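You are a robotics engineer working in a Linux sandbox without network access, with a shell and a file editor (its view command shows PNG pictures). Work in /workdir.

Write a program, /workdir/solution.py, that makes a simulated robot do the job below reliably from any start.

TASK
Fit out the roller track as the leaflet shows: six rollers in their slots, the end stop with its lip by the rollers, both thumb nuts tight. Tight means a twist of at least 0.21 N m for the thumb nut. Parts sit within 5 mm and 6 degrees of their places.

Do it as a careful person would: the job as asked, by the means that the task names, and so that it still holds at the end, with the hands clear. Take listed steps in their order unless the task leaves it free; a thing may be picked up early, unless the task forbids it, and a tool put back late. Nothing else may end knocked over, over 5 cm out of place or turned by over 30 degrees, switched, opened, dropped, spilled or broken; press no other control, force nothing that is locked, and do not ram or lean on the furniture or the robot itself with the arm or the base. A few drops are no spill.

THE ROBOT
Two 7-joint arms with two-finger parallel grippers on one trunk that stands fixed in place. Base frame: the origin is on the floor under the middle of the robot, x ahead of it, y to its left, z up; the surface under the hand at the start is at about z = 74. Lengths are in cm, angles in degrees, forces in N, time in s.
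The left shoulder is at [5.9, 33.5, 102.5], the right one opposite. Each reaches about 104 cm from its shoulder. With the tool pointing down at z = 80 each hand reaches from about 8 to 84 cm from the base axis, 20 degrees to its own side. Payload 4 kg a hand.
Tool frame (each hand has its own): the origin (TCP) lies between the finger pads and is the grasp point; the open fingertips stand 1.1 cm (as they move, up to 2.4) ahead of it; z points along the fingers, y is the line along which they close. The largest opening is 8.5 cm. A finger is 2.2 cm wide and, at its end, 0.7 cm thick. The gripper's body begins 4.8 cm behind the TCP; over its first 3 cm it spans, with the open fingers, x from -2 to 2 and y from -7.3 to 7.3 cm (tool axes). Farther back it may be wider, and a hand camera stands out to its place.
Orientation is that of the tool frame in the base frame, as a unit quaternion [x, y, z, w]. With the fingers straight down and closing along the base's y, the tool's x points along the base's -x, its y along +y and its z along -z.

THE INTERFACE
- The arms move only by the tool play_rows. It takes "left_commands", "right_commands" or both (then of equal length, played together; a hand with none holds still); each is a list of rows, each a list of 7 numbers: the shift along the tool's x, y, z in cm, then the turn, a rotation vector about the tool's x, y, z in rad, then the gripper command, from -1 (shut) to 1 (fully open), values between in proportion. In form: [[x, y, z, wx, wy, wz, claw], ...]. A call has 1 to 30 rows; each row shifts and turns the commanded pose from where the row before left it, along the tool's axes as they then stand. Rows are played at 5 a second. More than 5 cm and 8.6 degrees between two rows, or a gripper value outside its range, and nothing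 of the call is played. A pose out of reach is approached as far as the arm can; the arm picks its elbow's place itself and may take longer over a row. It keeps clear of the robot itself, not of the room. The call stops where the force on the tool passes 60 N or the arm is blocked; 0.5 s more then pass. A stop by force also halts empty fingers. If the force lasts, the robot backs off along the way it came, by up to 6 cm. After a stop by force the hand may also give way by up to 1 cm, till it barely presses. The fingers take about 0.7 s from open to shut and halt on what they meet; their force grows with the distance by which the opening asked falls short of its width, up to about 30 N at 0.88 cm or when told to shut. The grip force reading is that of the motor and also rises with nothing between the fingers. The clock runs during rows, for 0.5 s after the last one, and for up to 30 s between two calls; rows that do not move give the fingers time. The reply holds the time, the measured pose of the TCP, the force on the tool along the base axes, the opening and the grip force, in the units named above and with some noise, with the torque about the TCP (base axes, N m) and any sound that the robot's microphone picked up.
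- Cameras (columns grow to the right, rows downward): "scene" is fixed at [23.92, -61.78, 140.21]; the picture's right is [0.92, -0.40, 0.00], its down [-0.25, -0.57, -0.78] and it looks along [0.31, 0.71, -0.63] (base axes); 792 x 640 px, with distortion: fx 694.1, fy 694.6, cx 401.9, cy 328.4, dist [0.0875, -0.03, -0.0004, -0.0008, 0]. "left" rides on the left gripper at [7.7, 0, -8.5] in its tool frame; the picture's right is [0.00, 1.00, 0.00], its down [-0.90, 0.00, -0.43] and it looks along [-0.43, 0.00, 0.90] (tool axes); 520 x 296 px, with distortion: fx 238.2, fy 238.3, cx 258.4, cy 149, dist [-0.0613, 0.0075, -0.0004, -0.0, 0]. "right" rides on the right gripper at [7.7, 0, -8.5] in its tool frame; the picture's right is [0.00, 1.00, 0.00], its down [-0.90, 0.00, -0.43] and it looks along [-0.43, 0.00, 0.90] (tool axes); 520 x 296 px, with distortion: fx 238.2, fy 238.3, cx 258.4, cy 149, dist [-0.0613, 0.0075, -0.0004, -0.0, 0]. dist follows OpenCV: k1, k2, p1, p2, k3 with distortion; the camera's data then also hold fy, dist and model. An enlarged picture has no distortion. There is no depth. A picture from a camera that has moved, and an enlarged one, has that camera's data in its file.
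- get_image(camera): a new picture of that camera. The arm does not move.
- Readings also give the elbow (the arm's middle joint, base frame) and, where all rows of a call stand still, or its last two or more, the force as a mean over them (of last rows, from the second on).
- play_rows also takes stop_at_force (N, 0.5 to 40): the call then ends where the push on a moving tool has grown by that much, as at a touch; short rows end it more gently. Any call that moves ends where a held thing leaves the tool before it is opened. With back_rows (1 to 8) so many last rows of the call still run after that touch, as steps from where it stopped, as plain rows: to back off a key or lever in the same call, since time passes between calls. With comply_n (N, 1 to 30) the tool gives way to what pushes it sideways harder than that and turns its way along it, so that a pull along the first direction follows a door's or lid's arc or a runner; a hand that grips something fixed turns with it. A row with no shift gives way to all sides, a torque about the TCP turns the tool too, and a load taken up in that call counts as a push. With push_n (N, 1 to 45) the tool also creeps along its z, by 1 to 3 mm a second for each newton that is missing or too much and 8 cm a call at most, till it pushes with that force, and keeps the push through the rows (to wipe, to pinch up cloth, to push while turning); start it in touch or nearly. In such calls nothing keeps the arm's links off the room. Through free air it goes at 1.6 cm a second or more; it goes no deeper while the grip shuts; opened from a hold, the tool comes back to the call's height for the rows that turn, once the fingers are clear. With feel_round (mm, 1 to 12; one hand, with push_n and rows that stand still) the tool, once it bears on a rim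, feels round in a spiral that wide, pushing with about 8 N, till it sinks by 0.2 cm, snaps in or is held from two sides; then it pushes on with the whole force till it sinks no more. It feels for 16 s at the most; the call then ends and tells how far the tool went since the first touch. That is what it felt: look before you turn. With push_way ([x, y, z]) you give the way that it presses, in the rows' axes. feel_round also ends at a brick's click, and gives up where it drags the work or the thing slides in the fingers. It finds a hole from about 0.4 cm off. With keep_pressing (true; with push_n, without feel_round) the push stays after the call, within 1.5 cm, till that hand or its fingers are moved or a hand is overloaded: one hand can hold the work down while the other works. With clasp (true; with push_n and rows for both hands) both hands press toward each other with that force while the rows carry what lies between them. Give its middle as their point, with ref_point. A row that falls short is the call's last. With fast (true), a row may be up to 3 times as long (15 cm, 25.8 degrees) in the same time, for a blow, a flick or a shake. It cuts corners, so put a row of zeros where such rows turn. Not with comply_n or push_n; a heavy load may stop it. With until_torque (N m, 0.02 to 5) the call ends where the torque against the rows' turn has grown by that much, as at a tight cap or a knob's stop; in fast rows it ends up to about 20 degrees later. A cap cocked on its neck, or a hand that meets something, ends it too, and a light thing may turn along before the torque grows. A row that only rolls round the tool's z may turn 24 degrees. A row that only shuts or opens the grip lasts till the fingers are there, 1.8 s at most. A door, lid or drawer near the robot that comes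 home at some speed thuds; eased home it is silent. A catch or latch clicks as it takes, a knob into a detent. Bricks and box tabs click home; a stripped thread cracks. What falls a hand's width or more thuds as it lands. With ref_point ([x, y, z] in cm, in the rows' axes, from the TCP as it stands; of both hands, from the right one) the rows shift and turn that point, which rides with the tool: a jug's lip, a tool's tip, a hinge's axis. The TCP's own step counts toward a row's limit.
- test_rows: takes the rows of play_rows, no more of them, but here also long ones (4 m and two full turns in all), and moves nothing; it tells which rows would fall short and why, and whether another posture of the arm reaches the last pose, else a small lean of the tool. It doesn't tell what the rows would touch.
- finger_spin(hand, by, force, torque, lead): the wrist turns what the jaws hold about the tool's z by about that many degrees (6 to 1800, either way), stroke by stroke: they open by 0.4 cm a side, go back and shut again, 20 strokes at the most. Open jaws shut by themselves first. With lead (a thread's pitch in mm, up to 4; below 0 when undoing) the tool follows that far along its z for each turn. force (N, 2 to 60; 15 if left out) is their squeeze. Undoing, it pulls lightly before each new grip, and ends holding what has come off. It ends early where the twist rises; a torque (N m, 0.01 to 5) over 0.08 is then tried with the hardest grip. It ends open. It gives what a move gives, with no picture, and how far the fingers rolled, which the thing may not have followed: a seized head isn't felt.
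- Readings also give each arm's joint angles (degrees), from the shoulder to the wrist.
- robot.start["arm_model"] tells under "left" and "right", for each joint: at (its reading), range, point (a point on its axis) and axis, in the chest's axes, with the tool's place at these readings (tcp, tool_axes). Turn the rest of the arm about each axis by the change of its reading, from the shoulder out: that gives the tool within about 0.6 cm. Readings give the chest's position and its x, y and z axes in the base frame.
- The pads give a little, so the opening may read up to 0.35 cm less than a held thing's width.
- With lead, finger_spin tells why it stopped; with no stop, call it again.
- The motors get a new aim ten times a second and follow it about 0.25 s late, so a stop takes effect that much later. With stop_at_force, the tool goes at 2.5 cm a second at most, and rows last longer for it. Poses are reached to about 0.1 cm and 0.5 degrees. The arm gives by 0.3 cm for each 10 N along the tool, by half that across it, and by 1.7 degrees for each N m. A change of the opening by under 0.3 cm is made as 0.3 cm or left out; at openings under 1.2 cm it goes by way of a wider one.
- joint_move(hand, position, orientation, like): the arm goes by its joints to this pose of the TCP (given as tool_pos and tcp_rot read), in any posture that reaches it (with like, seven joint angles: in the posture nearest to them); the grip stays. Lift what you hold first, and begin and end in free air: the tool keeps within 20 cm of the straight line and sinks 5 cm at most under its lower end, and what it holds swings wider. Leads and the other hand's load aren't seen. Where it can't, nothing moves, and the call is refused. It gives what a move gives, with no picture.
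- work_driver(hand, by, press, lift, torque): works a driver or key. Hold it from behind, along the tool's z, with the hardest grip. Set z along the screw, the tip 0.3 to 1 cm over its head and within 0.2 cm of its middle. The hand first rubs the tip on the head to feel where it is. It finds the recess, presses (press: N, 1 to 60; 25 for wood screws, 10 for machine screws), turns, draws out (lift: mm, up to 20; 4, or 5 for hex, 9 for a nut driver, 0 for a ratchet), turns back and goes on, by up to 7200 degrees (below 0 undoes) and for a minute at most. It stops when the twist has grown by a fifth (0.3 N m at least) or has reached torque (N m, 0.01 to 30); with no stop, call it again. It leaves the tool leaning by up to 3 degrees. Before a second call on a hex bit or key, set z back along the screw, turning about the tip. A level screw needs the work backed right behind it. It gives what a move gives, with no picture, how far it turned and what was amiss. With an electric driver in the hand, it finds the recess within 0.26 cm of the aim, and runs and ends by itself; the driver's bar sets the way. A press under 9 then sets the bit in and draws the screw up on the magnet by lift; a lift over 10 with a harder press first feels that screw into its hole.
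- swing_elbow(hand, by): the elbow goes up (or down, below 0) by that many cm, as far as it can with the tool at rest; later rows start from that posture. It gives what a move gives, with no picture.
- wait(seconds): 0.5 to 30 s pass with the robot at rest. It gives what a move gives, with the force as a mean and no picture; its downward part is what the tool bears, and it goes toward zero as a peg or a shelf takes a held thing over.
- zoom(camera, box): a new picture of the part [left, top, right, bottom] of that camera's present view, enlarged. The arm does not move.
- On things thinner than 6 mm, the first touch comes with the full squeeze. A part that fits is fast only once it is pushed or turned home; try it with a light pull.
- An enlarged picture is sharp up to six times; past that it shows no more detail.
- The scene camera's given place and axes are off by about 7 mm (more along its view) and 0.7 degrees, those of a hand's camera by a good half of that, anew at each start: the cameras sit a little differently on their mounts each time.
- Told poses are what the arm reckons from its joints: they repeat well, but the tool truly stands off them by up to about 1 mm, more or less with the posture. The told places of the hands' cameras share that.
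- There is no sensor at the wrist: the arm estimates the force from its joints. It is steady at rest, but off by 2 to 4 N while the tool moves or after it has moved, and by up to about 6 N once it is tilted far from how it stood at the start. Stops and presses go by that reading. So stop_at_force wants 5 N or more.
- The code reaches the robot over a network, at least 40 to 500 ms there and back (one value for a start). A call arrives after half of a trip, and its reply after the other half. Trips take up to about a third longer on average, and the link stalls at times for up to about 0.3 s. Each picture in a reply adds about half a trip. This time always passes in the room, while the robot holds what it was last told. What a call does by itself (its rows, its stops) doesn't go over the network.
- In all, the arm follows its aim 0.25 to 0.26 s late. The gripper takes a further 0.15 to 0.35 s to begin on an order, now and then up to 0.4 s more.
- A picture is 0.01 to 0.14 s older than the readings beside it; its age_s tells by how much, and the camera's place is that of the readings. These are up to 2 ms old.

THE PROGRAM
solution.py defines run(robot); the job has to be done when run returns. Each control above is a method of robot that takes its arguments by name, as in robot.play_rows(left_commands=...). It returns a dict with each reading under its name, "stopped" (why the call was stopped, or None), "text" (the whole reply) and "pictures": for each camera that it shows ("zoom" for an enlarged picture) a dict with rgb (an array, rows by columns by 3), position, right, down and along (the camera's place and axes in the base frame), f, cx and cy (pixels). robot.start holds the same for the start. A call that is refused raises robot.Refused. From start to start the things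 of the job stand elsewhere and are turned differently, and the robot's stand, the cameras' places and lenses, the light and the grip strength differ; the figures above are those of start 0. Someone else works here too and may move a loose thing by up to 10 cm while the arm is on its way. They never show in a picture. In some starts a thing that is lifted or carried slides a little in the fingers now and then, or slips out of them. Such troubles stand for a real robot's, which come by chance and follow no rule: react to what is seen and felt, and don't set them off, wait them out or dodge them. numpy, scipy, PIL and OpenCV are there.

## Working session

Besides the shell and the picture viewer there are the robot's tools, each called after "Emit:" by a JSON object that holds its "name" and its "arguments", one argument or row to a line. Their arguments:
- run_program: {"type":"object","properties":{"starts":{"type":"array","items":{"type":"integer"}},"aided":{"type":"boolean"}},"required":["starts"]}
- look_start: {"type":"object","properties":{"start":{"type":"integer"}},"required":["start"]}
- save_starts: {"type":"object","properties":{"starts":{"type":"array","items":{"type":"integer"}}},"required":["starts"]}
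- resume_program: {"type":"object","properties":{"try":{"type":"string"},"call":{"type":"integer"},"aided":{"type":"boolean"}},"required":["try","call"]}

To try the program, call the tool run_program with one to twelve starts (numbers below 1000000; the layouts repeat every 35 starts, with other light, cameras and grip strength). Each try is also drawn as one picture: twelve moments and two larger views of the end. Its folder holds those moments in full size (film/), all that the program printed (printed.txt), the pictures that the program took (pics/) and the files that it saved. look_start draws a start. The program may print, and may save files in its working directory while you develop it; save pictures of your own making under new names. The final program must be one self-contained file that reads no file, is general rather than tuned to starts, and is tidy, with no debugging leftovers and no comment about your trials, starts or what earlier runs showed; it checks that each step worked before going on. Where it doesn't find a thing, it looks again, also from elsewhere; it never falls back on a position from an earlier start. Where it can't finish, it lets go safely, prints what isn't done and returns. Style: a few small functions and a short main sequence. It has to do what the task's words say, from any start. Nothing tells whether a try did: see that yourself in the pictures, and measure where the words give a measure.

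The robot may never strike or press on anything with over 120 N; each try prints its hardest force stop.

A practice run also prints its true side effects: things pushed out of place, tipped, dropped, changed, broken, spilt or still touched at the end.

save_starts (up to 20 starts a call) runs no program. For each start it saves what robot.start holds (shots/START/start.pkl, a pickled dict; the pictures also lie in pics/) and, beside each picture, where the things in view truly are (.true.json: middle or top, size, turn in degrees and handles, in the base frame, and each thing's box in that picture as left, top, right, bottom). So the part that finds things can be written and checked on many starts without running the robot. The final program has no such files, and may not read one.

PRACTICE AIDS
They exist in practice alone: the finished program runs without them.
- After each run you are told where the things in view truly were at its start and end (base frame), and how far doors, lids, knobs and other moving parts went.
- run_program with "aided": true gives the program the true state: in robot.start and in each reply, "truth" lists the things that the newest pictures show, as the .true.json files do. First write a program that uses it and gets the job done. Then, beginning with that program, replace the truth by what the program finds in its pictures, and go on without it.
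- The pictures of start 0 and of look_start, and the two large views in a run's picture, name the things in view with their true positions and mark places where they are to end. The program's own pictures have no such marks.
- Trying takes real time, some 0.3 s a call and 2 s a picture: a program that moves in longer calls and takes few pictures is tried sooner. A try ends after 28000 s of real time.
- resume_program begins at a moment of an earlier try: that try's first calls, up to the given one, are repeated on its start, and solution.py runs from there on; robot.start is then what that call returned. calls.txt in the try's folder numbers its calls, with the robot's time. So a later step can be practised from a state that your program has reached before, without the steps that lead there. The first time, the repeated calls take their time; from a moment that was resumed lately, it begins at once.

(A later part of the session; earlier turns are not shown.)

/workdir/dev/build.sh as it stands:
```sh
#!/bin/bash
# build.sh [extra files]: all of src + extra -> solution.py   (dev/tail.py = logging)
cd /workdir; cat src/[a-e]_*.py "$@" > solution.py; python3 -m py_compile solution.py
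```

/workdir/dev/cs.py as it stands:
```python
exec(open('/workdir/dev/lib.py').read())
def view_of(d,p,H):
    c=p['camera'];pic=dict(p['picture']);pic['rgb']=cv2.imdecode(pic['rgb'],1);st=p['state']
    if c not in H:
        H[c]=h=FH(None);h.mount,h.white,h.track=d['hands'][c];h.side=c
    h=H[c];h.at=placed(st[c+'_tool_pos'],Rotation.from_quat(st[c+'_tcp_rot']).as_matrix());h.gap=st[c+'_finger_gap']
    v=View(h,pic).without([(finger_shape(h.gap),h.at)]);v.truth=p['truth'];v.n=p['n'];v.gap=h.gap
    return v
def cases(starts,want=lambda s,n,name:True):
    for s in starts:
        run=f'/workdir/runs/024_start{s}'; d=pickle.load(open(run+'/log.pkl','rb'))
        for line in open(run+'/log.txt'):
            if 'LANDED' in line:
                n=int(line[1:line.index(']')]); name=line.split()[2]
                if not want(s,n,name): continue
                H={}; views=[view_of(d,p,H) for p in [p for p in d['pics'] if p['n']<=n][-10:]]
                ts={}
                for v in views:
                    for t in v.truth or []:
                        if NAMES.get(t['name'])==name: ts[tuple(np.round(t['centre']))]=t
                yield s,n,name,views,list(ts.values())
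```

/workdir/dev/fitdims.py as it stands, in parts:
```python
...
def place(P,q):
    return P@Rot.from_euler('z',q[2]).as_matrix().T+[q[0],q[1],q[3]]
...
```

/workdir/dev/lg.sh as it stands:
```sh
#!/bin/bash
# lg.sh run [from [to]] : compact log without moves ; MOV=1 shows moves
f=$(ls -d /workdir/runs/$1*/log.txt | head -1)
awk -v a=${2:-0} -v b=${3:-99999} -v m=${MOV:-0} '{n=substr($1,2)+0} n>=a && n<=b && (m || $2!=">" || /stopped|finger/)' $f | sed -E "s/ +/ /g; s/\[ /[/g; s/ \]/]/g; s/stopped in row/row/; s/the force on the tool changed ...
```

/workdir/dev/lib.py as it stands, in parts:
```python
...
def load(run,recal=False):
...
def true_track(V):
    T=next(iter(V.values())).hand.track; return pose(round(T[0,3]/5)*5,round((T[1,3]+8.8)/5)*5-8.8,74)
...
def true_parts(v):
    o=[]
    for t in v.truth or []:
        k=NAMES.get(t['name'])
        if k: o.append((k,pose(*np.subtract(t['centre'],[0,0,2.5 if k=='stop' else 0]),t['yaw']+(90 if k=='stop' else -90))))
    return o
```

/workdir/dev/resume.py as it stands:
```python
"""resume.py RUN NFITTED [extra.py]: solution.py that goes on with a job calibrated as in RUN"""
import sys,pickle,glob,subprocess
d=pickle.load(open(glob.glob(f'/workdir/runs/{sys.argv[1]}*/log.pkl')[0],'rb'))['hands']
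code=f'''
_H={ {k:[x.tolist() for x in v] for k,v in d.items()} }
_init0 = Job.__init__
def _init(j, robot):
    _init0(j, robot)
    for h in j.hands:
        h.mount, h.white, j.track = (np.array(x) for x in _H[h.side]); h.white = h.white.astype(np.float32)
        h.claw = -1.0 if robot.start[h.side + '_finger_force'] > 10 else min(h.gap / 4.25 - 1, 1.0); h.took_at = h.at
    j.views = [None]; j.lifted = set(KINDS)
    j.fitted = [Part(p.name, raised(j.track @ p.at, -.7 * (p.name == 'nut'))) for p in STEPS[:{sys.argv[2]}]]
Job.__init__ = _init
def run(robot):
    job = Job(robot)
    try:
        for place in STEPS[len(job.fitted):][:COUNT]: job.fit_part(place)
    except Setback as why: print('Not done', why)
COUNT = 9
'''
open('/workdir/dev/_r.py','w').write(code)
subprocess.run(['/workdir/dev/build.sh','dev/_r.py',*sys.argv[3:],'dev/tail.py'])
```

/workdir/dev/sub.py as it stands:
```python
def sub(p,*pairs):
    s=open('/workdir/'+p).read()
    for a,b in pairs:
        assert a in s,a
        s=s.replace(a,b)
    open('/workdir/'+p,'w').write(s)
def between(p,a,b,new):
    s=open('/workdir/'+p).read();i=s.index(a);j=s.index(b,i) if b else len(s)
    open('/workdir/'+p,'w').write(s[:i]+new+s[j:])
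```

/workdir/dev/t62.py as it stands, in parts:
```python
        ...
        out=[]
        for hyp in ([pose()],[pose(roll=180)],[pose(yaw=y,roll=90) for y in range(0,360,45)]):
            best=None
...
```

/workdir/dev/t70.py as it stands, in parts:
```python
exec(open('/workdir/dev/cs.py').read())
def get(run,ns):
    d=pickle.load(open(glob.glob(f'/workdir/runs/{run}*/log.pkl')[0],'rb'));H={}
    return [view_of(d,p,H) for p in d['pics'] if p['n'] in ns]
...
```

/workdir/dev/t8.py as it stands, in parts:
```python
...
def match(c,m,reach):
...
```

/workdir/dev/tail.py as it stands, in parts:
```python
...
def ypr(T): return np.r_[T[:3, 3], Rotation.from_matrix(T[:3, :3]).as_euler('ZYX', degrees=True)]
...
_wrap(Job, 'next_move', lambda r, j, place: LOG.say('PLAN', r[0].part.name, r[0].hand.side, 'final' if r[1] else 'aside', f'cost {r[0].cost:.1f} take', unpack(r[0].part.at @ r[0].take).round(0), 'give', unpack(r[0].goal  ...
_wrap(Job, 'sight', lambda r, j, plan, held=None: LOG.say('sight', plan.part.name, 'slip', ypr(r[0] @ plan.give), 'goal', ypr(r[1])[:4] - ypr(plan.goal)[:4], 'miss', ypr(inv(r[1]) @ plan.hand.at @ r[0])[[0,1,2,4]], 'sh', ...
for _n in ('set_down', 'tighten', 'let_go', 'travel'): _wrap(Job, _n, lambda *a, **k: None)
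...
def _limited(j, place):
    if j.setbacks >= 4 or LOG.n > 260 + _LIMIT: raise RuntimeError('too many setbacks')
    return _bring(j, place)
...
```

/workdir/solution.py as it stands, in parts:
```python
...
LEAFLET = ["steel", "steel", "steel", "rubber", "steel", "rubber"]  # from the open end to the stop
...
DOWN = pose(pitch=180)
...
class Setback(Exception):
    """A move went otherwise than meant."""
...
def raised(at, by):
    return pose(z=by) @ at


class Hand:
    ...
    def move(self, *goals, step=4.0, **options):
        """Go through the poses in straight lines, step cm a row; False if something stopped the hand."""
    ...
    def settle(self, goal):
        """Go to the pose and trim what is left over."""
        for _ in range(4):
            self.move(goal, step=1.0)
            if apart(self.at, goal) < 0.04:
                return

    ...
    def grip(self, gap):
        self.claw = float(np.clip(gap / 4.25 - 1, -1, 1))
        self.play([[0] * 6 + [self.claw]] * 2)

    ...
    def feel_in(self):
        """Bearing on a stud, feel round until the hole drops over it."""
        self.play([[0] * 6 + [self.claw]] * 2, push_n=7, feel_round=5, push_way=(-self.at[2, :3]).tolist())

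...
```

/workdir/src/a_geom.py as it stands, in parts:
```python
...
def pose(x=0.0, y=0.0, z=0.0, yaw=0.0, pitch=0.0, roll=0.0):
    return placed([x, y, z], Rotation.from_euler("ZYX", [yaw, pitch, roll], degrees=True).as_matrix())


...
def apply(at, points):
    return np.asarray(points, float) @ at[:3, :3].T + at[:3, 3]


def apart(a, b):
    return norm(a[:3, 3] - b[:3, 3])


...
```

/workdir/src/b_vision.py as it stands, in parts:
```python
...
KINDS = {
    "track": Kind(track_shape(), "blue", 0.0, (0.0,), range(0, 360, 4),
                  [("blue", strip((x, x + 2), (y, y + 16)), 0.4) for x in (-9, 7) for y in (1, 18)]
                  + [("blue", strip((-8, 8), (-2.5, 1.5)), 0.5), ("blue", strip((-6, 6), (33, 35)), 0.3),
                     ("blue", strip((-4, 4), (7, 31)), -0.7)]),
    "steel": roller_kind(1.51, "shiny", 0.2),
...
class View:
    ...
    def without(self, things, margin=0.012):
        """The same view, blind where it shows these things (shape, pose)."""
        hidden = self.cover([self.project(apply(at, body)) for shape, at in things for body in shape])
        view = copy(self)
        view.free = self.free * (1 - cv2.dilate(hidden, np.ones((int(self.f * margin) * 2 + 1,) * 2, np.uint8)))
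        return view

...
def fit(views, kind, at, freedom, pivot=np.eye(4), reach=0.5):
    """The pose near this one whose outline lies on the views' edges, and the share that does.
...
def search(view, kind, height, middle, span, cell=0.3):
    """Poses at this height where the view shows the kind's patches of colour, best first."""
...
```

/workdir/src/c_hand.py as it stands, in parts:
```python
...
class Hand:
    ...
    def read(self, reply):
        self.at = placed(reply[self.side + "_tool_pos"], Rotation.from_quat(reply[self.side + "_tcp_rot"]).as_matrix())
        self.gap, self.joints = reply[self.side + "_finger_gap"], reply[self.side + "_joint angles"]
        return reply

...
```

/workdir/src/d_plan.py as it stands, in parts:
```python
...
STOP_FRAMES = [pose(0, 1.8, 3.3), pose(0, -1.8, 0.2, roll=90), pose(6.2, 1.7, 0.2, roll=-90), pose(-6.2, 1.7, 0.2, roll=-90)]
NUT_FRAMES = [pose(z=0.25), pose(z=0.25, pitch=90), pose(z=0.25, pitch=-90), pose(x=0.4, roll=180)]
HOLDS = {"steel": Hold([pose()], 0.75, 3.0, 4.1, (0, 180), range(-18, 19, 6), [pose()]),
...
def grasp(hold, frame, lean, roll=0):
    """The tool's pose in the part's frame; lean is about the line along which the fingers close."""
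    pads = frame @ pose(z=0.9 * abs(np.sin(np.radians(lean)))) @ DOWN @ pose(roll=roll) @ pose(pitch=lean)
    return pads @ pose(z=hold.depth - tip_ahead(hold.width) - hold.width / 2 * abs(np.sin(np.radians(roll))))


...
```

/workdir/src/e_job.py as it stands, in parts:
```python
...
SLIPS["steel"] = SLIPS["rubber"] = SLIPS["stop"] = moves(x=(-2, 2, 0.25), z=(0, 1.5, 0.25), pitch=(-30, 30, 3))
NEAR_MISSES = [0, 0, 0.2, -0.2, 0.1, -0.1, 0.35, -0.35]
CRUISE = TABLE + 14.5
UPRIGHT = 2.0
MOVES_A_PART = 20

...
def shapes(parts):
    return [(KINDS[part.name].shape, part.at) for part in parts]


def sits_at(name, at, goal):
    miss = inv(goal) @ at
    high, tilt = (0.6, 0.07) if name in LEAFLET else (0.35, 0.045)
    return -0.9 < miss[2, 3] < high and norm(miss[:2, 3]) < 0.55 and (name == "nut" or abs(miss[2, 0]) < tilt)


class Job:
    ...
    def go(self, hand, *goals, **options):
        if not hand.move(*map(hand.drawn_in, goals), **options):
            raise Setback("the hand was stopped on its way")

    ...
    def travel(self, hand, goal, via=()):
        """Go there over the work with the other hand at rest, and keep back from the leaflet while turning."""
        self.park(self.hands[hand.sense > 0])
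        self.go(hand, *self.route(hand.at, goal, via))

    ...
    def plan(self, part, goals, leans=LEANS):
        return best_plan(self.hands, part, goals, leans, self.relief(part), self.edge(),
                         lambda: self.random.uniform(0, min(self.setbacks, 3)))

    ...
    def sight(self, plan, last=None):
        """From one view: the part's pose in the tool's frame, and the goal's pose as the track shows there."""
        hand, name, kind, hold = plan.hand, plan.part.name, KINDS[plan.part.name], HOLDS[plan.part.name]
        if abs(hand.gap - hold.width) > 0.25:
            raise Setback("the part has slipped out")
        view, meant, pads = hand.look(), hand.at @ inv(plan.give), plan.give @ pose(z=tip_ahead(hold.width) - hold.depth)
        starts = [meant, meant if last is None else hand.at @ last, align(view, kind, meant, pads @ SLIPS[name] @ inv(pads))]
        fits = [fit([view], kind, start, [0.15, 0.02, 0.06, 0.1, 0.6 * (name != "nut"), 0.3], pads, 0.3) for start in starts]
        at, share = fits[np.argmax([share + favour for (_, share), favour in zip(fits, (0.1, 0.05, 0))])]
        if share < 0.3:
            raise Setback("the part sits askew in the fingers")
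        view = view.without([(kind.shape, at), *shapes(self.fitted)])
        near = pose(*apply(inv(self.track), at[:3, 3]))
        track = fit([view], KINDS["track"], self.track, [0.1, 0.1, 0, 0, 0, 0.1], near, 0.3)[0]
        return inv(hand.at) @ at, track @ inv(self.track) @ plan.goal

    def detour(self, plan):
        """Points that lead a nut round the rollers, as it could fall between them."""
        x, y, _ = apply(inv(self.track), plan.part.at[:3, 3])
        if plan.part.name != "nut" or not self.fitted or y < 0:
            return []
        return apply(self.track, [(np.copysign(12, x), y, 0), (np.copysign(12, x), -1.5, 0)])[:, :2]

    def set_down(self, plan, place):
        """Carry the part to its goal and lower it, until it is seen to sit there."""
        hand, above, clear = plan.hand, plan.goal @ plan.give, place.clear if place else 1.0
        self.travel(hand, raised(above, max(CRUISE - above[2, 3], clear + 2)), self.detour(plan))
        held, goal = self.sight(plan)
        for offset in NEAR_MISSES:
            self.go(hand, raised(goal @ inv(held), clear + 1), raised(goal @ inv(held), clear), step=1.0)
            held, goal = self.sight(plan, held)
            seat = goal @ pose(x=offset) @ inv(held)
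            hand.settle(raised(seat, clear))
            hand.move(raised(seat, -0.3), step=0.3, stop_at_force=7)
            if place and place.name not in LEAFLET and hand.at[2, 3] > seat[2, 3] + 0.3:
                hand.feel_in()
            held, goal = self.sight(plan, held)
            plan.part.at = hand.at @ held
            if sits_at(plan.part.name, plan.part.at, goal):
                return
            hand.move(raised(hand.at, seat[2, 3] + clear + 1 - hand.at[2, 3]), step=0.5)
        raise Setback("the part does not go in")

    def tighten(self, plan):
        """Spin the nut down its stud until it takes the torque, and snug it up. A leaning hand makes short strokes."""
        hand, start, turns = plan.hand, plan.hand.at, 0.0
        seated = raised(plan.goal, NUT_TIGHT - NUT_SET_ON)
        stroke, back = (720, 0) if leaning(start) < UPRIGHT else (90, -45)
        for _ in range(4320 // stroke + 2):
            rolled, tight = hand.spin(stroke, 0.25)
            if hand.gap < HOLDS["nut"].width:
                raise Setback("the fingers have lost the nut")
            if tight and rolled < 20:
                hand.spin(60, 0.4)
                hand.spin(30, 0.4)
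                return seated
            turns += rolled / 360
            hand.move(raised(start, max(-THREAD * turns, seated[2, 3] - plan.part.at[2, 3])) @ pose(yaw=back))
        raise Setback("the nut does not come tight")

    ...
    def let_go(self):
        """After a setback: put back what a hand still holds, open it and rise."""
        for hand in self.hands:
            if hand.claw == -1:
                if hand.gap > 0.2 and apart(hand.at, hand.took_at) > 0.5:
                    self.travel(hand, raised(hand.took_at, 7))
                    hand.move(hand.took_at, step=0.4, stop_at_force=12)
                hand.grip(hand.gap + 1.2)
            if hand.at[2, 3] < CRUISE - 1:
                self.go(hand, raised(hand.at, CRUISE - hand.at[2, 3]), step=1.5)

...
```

View /workdir/dev/a.png

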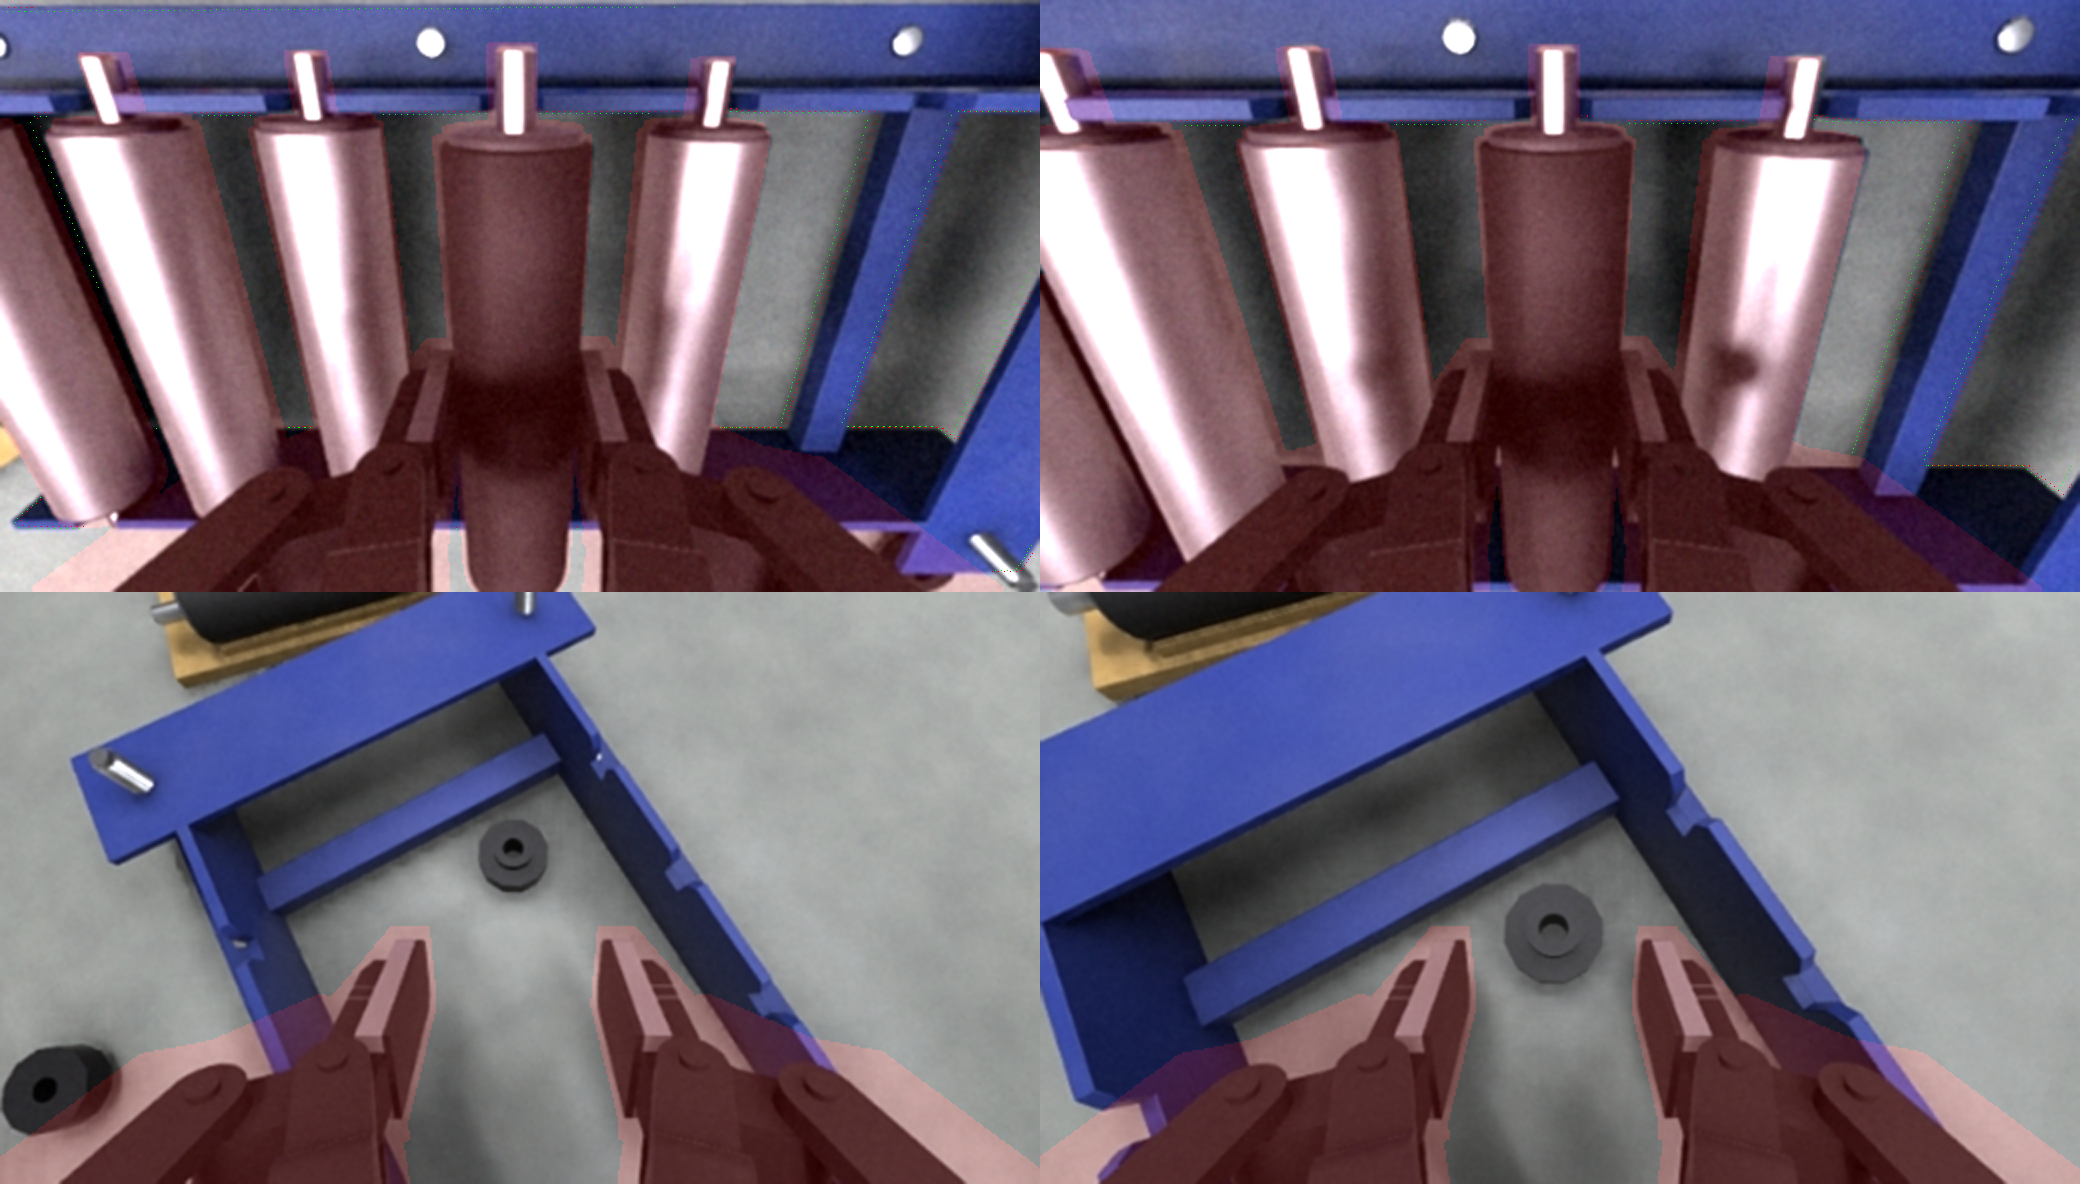

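```bash
cd /workdir && cat > dev/t71.py <<'E'
# sight's track fit: xy correction error with/without z free. error = where the fit puts the goal - truth seen through the same held-part error
exec(open('/workdir/dev/cs.py').read())
import re
out=[]
for run in sys.argv[1:]:
    for r in sorted(glob.glob(f'/workdir/runs/{run}*/')):
        d=pickle.load(open(r+'log.pkl','rb'));H={}
        ns={}
        for line in open(r+'log.txt'):
            m=re.match(r'\[(\d+)\] sight (\w+) slip.*miss \[([^\]]*)\]',line)
            if m and abs(float(m[3].split()[2])-{'nut':1.1,'stop':2.15}.get(m[2],3))<.35: ns[int(m[1])]=m[2]
        seen=set()
        for p in d['pics']:
            if p['n'] not in ns: continue
            v=view_of(d,p,H);T=v.hand.track;TT=true_track({0:v})
            ps=true_parts(v); held=min([q for q in ps if q[0]==ns[p['n']]],key=lambda q:apart(q[1],v.tool),default=None)
            if held is None: continue
            loc=apply(inv(TT),held[1][:3,3]); key=(held[0],*np.round(loc[:2]/3))
            if key in seen or abs(loc[0])>9: continue
            seen.add(key)
            w=v.without([(KINDS[k].shape,at) for k,at in ps if at[2,3]>77.5])
            near=pose(*loc); e=[]
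            for fr in ([.1,.1,0,0,0,.1],[.1,.1,.3,0,0,.1]):
                f,sh=fit([w],KINDS['track'],T,fr,near,.3); e+=list((f@near)[:3,3]-(TT@near)[:3,3])
            e+=list((T@near)[:2,3]-(TT@near)[:2,3])
            out.append([list(KINDS).index(held[0]),*e])
            if max(abs(np.array(e)[[0,1,3,4]]))>.16: print(r[-12:],p['n'],held[0],loc.round(0),np.array(e))
o=np.array(out)
for k in (1,2,3,4): print(list(KINDS)[k],(o[:,0]==k).sum(),'rms',np.sqrt((o[o[:,0]==k,1:]**2).mean(0)).round(3),'max',abs(o[o[:,0]==k,1:]).max(0))
E
OMP_NUM_THREADS=1 timeout 570 python3 dev/t71.py 038 032 020
```

```text
038_start24/ 140 steel [ 0. 12.  7.] [-0.   -0.03  0.    0.04 -0.17 -0.18  0.02 -0.02]
038_start24/ 159 rubber [ 0. 17.  7.] [ 0.04 -0.26  0.    0.05 -0.12  0.14  0.03 -0.02]
20_start115/ 134 steel [ 0. 12.  7.] [ 0.02 -0.09  0.    0.01 -0.16 -0.09  0.03 -0.05]
20_start125/ 113 steel [-0. 12.  7.] [ 0.06 -0.06  0.    0.06 -0.18 -0.15  0.04 -0.08]
20_start125/ 151 rubber [0. 7. 7.] [ 0.02 -0.04  0.    0.08 -0.24 -0.31  0.04 -0.08]
020_start90/ 152 rubber [0. 7. 7.] [-0.01 -0.05  0.    0.05 -0.22 -0.26  0.03 -0.06]
020_start98/ 135 rubber [ 0. 17.  7.] [ 0.   -0.18  0.    0.   -0.1   0.07  0.01 -0.03]
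steel 96 rms [0.04 0.06 0.   0.04 0.07 0.07 0.04 0.05] max [0.1  0.13 0.   0.1  0.18 0.18 0.13 0.1 ]
rubber 47 rms [0.03 0.08 0.   0.04 0.09 0.1  0.04 0.05] max [0.08 0.26 0.   0.08 0.24 0.31 0.1  0.1 ]
stop 22 rms [0.06 0.09 0.   0.05 0.08 0.09 0.03 0.05] max [0.15 0.15 0.   0.14 0.13 0.16 0.07 0.1 ]
nut 42 rms [0.04 0.08 0.   0.06 0.08 0.15 0.03 0.05] max [0.08 0.15 0.   0.16 0.15 0.31 0.07 0.11]
```

```bash
cd /workdir && cat > dev/t72.py <<'E'
# from logs: error of (held - goal) against truth, with the sight's track correction weighted by w
import re,glob,sys,numpy as np
np.set_printoptions(precision=3,suppress=True,linewidth=200)
rows={}
num=lambda s:np.array(s.replace(',',' ').split(),float)
for run in sys.argv[1:]:
  for f in sorted(glob.glob(f'/workdir/runs/{run}*/log.txt')):
    T=None;seen=set()
    for line in open(f):
        m=re.search(r'survey track \[([^\]]*)\]',line)
        if m: T=num(m[1]); TT=np.array([round(T[0]/5)*5,round((T[1]+8.8)/5)*5-8.8])
        m=re.match(r'\[(\d+)\] sight (\w+) slip.*goal \[([^\]]*)\] miss \[([^\]]*)\].*ERR \[([^\]]*)\].* true \[([^\]]*)\]',line)
        if not m or T is None: continue
        name,g,miss,err,true=m[2],num(m[3]),num(m[4]),num(m[5]),num(m[6]);loc=true[:2]-TT
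        if abs(miss[2]-{'nut':1.1,'stop':2.15}.get(name,3))>.35 or abs(loc[0])>9 or (name,*np.round(loc/3)) in seen: continue
        seen.add((name,*np.round(loc/3)))
        a=np.radians(T[3]);e0=T[:2]-TT+a*np.array([-loc[1],loc[0]])
        rows.setdefault('roller' if name in('steel','rubber') else name,[]).append(np.r_[err[:2]-e0,g[:2]])
for k,r in rows.items():
    r=np.array(r);print(k,len(r))
    for tag,c in [('w0',0*r[:,2:]),('w.5',.5*r[:,2:]),('w1',r[:,2:]),('clip.1',np.clip(r[:,2:],-.1,.1))]:
        e=r[:,:2]-c;print('  ',tag,'mean',e.mean(0),'rms',np.sqrt((e**2).mean(0)),'max',abs(e).max(0))
E
python3 dev/t72.py 038 032 020 015 024
```

```text
roller 275
   w0 mean [-0.019  0.012] rms [0.056 0.052] max [0.301 0.18 ]
   w.5 mean [-0.016  0.017] rms [0.049 0.05 ] max [0.281 0.14 ]
   w1 mean [-0.014  0.023] rms [0.045 0.064] max [0.261 0.22 ]
   clip.1 mean [-0.014  0.02 ] rms [0.045 0.061] max [0.261 0.19 ]
stop 37
   w0 mean [0.009 0.021] rms [0.058 0.056] max [0.2  0.14]
   w.5 mean [0.009 0.046] rms [0.053 0.063] max [0.19  0.155]
   w1 mean [0.009 0.071] rms [0.055 0.083] max [0.18 0.18]
   clip.1 mean [0.009 0.069] rms [0.054 0.081] max [0.18 0.18]
nut 60
   w0 mean [-0.034 -0.003] rms [0.076 0.061] max [0.22  0.173]
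   w.5 mean [-0.038  0.021] rms [0.075 0.06 ] max [0.24  0.146]
   w1 mean [-0.042  0.044] rms [0.078 0.079] max [0.26  0.161]
   clip.1 mean [-0.042  0.038] rms [0.078 0.073] max [0.26  0.154]
```

```bash
cd /workdir && python3 - <<'E'
exec(open('dev/sub.py').read())
sub('src/d_plan.py',
("pose(x=0.4, roll=180)]","pose(roll=180)]"),
('''    pads = frame @ pose(z=0.9 * abs(np.sin(np.radians(lean)))) @ DOWN @ pose(roll=roll) @ pose(pitch=lean)
''','''    tilt = np.sin(np.radians(lean))
    pads = frame @ pose(x=-tilt * abs(tilt), z=0.9 * abs(tilt)) @ DOWN @ pose(roll=roll) @ pose(pitch=lean)
'''),
('''    """The tool's pose in the part's frame; lean is about the line along which the fingers close."""
''','''    """The tool's pose in the part's frame; leaning about the line along which they close, the pads grip by a corner."""
'''))
sub('src/e_job.py',
("NEAR_MISSES = [0, 0, 0.2, -0.2, 0.1, -0.1, 0.35, -0.35]","NEAR_MISSES = [(0, 0), (0, 0), (0.2, 0), (-0.2, 0), (0, 0.2), (0, -0.2), (0.35, 0), (-0.35, 0)]"),
('''        """From one view: the part's pose in the tool's frame, and the goal's pose as the track shows there."""''','''        """The held part's pose in the tool's frame, as the hand's camera shows it."""'''),
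('''        view = view.without([(kind.shape, at), *shapes(self.fitted)])
        near = pose(*apply(inv(self.track), at[:3, 3]))
        track = fit([view], KINDS["track"], self.track, [0.1, 0.1, 0, 0, 0, 0.1], near, 0.3)[0]
        return inv(hand.at) @ at, track @ inv(self.track) @ plan.goal
''','''        return inv(hand.at) @ at
'''),
('''            if hand.claw == -1:
                if hand.gap > 0.2''','''            if hand.claw == -1:
                hand.grip(0)
                if hand.gap > 0.2'''))
between('src/e_job.py','    def set_down(self, plan, place):','    def tighten(self','''    def set_down(self, plan, place):
        """Carry the part to its goal and lower it, until it is seen to sit there."""
        hand, part, goal, clear = plan.hand, plan.part, plan.goal, place.clear if place else 1.0
        self.travel(hand, raised(goal @ plan.give, max(CRUISE - (goal @ plan.give)[2, 3], clear + 2)), self.detour(plan))
        held = self.sight(plan)
        for offset in NEAR_MISSES:
            self.go(hand, raised(goal @ inv(held), clear + 1), raised(goal @ inv(held), clear), step=1.0)
            held = self.sight(plan, held)
            seat = goal @ pose(*offset) @ inv(held)
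            hand.settle(raised(seat, clear))
            hand.move(raised(seat, -0.3), step=0.3, stop_at_force=7)
            if place and part.name not in LEAFLET and hand.at[2, 3] > seat[2, 3] + 0.3:
                hand.feel_in()
            held = self.sight(plan, held)
            part.at = hand.at @ held
            if sits_at(part.name, raised(part.at, -CHAMFER if part.name in LEAFLET else 0), goal):
                return
            hand.move(raised(hand.at, seat[2, 3] + clear + 1 - hand.at[2, 3]), step=0.5)
        raise Setback("the part does not go in")

''')
sub('src/e_job.py',("UPRIGHT = 2.0\n","CHAMFER = 0.4  # a roller held up this far by the mouth of its slot slides in when it is let go\nUPRIGHT = 2.0\n"))
sub('dev/tail.py',("'slip', ypr(r[0] @ plan.give), 'goal', ypr(r[1])[:4] - ypr(plan.goal)[:4], 'miss', ypr(inv(r[1]) @ plan.hand.at @ r[0])[[0,1,2,4]], 'sh', np.array(_fits[-4:]), LOG.err(plan.part.name, plan.hand.at @ r[0])","'slip', ypr(r @ plan.give), 'miss', ypr(inv(plan.goal) @ plan.hand.at @ r)[[0,1,2,4]], 'sh', np.array(_fits[-3:]), LOG.err(plan.part.name, plan.hand.at @ r)"))
E
python3 dev/resume.py 038_start18 0 && sed -i 's/^COUNT = 9/COUNT = 1/' solution.py; sed -n 36,39p runs/038_start18/calls.txt
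```

```text
36 119.4 s play_rows
37 121.7 s play_rows
38 124.6 s play_rows
39 129.1 s play_rows
```

Emit:
{"name": "resume_program", "arguments": {
  "try": "038_start18",
  "call": 37,
  "aided": true
}}

```text
start 18: the program ran to its end; ended at 364 s after 86 calls; force stops 0; side effects: none; picture: runs/039_start18/film.png
truly, at the start (base frame, cm): steel roller middle [56.7, -13.4, 76.3], turned 79.0 degrees; steel roller middle [59.5, 54.9, 76.3], turned 65.0 degrees; steel roller middle [55.6, -19.5, 76.3], turned 79.0 degrees; rubber roller middle [56.9, 49.3, 76.3], turned 65.0 degrees; steel roller middle [54.3, 43.7, 76.3], turned 65.0 degrees; rubber roller middle [57.9, -7.3, 76.3], turned 79.0 degrees; end stop middle [75.0, 34.5, 76.5], turned -4.0 degrees; thumb nut middle [62.6, 16.7, 74.8], turned -70.0 degrees; thumb nut middle [76.2, 8.1, 74.8], turned 145.0 degrees; roller board middle [56.9, 49.3, 74.6], turned -115.0 degrees; roller board middle [56.7, -13.4, 74.6], turned -101.0 degrees; address label middle [54.6, 72.5, 81.5], turned -90.0 degrees; tape hub middle [55.3, -30.6, 76.4], turned 90.0 degrees; label feeder middle [58.6, 72.5, 77.7], turned -90.0 degrees
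truly, at the end (base frame, cm):
```

```bash
cd /workdir && W=250 dev/lg.sh 039_start18
```

```text
[23] survey track [60. 1.15 74. -.07 . .] mounts [.02 .31 .34 .19] [.03 .17 -.42 .19] cpu 133
[23] loose steel [5.450e+01 4.380e+01 7.630e+01 1.552e+02 1.000e-01] steel [56.7 -13.4 76.3 169.7 .] steel [55.5 -19.5 76.3 168.7 -.] steel [59.5 55.1 76.3 155. -.] rubber [57.8 -7.3 76.3 169.4 .] rubber [57.1 49.4 76.3 155.5 .] stop [75. 34.6 74.1 8
[23] PLAN nut left aside cost 24.0 take [58. 9. 77. 60. -42. 24.] give [45. 1. 77. 165. -12. -46.]
[27] measure nut [57.18 8.51 74.8 . . 180.] sh .86 [.86 .86] ERR [.08 .01 .] .0 true [57.1, 8.5, 74.8] tilt 180
[29] measure nut [57.17 8.53 74.9 . . 180.] sh .80 [.8 .8] ERR [.07 .03 .1] .0 true [57.1, 8.5, 74.8] tilt 180
[31] gripping nut gap 2.9 ERR [.08 .03 .08] .0 true [57.1, 8.5, 74.8] tilt 180
[34] sight nut slip [-.03 -.02 -.02 .07 0 .] miss [-.02 .1 -11.83 .17] sh [.83 .83 .83] ERR [.05 -.03 .13] .0 true [45.5, 1.3, 86.5] tilt 180
[36] sight nut slip [-.02 -.02 -.07 .08 0 -.] miss [-.02 -.06 -.97 .17] sh [.58 .64 .61] ERR [.01 -.09 .17] .0 true [45.5, 1.2, 75.6] tilt 180
[40] > play_r l 6 {saf: 7} t=237.7 [44.72 1.42 76.88 165.3 -12.25 -46.12] gap 2.9 F [2.8, -1.2, .3] Tz -.23 q7 17.4 {'stopped': "row 6 (left hand): F was asked; the commanded pose now lies on the row's line, as far along as the tool got", 'stopped in
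[41] sight nut slip [. -.01 -.04 .05 0 .] miss [.01 .05 -.18 .28] sh [.64 .67 .64] ERR [. -.08 .18] .0 true [45.5, 1.3, 74.8] tilt 180
[43] released nut off [.01 .05 -.18 -.28 .28 .1] ERR [. -.08 .18] .0 true [45.5, 1.3, 74.8] tilt 180
[68] survey track [60. 1.15 74. -.07 . .] mounts [.02 .31 .34 .19] [.03 .17 -.42 .19] cpu 274
[68] loose steel [5.450e+01 4.380e+01 7.630e+01 1.551e+02 1.000e-01] steel [56.7 -13.4 76.3 169.5 .] steel [55.5 -19.5 76.3 168.8 -.] steel [59.6 55.1 76.3 154.9 -.] rubber [57.8 -7.3 76.3 169.4 .] rubber [57.1 49.4 76.3 155.5 .] stop [75. 34.6 74.1 
[68] PLAN steel left final cost 11.2 take [54. 44. 78. 155. 0 -.] give [60. 33. 80. 180. . .]
[72] measure steel [54.34 43.76 76.27 154.98 .03 .] sh .95 [.94 .95] 
[74] measure steel [54.32 43.72 76.27 155.01 -.06 .] sh .77 [.77 .77] 
[76] gripping steel gap 2.9 
[78] sight steel slip [.04 0 -.03 .06 -.08 -.] miss [-.09 .04 8.9 -.08] sh [.78 .78 .78] 
[80] sight steel slip [.04 -.01 -.05 .08 .03 -.] miss [. .01 2.99 .37] sh [.9 .9 .9] 
[83] sight steel slip [.05 -.01 -.05 .01 -.13 -.] miss [-.09 -.02 .04 .1] sh [.79 .78 .79] 
[86] measure steel [60.13 33.01 78.02 -179.78 -.06 -.] sh .83 [.83 .83] 
[86] released steel off [-.09 -.05 .02 .29 -.06 -.] 
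[86] END cpu 276
```

```bash
cd /workdir && sed -i 's/j.setbacks >= 4/j.setbacks >= 6/' dev/tail.py && dev/build.sh dev/tail.py; df -h /workdir | tail -1; du -sh runs
```

```text
/dev/vda        252G  5.3G   76G   7% /
3.3G	runs
```

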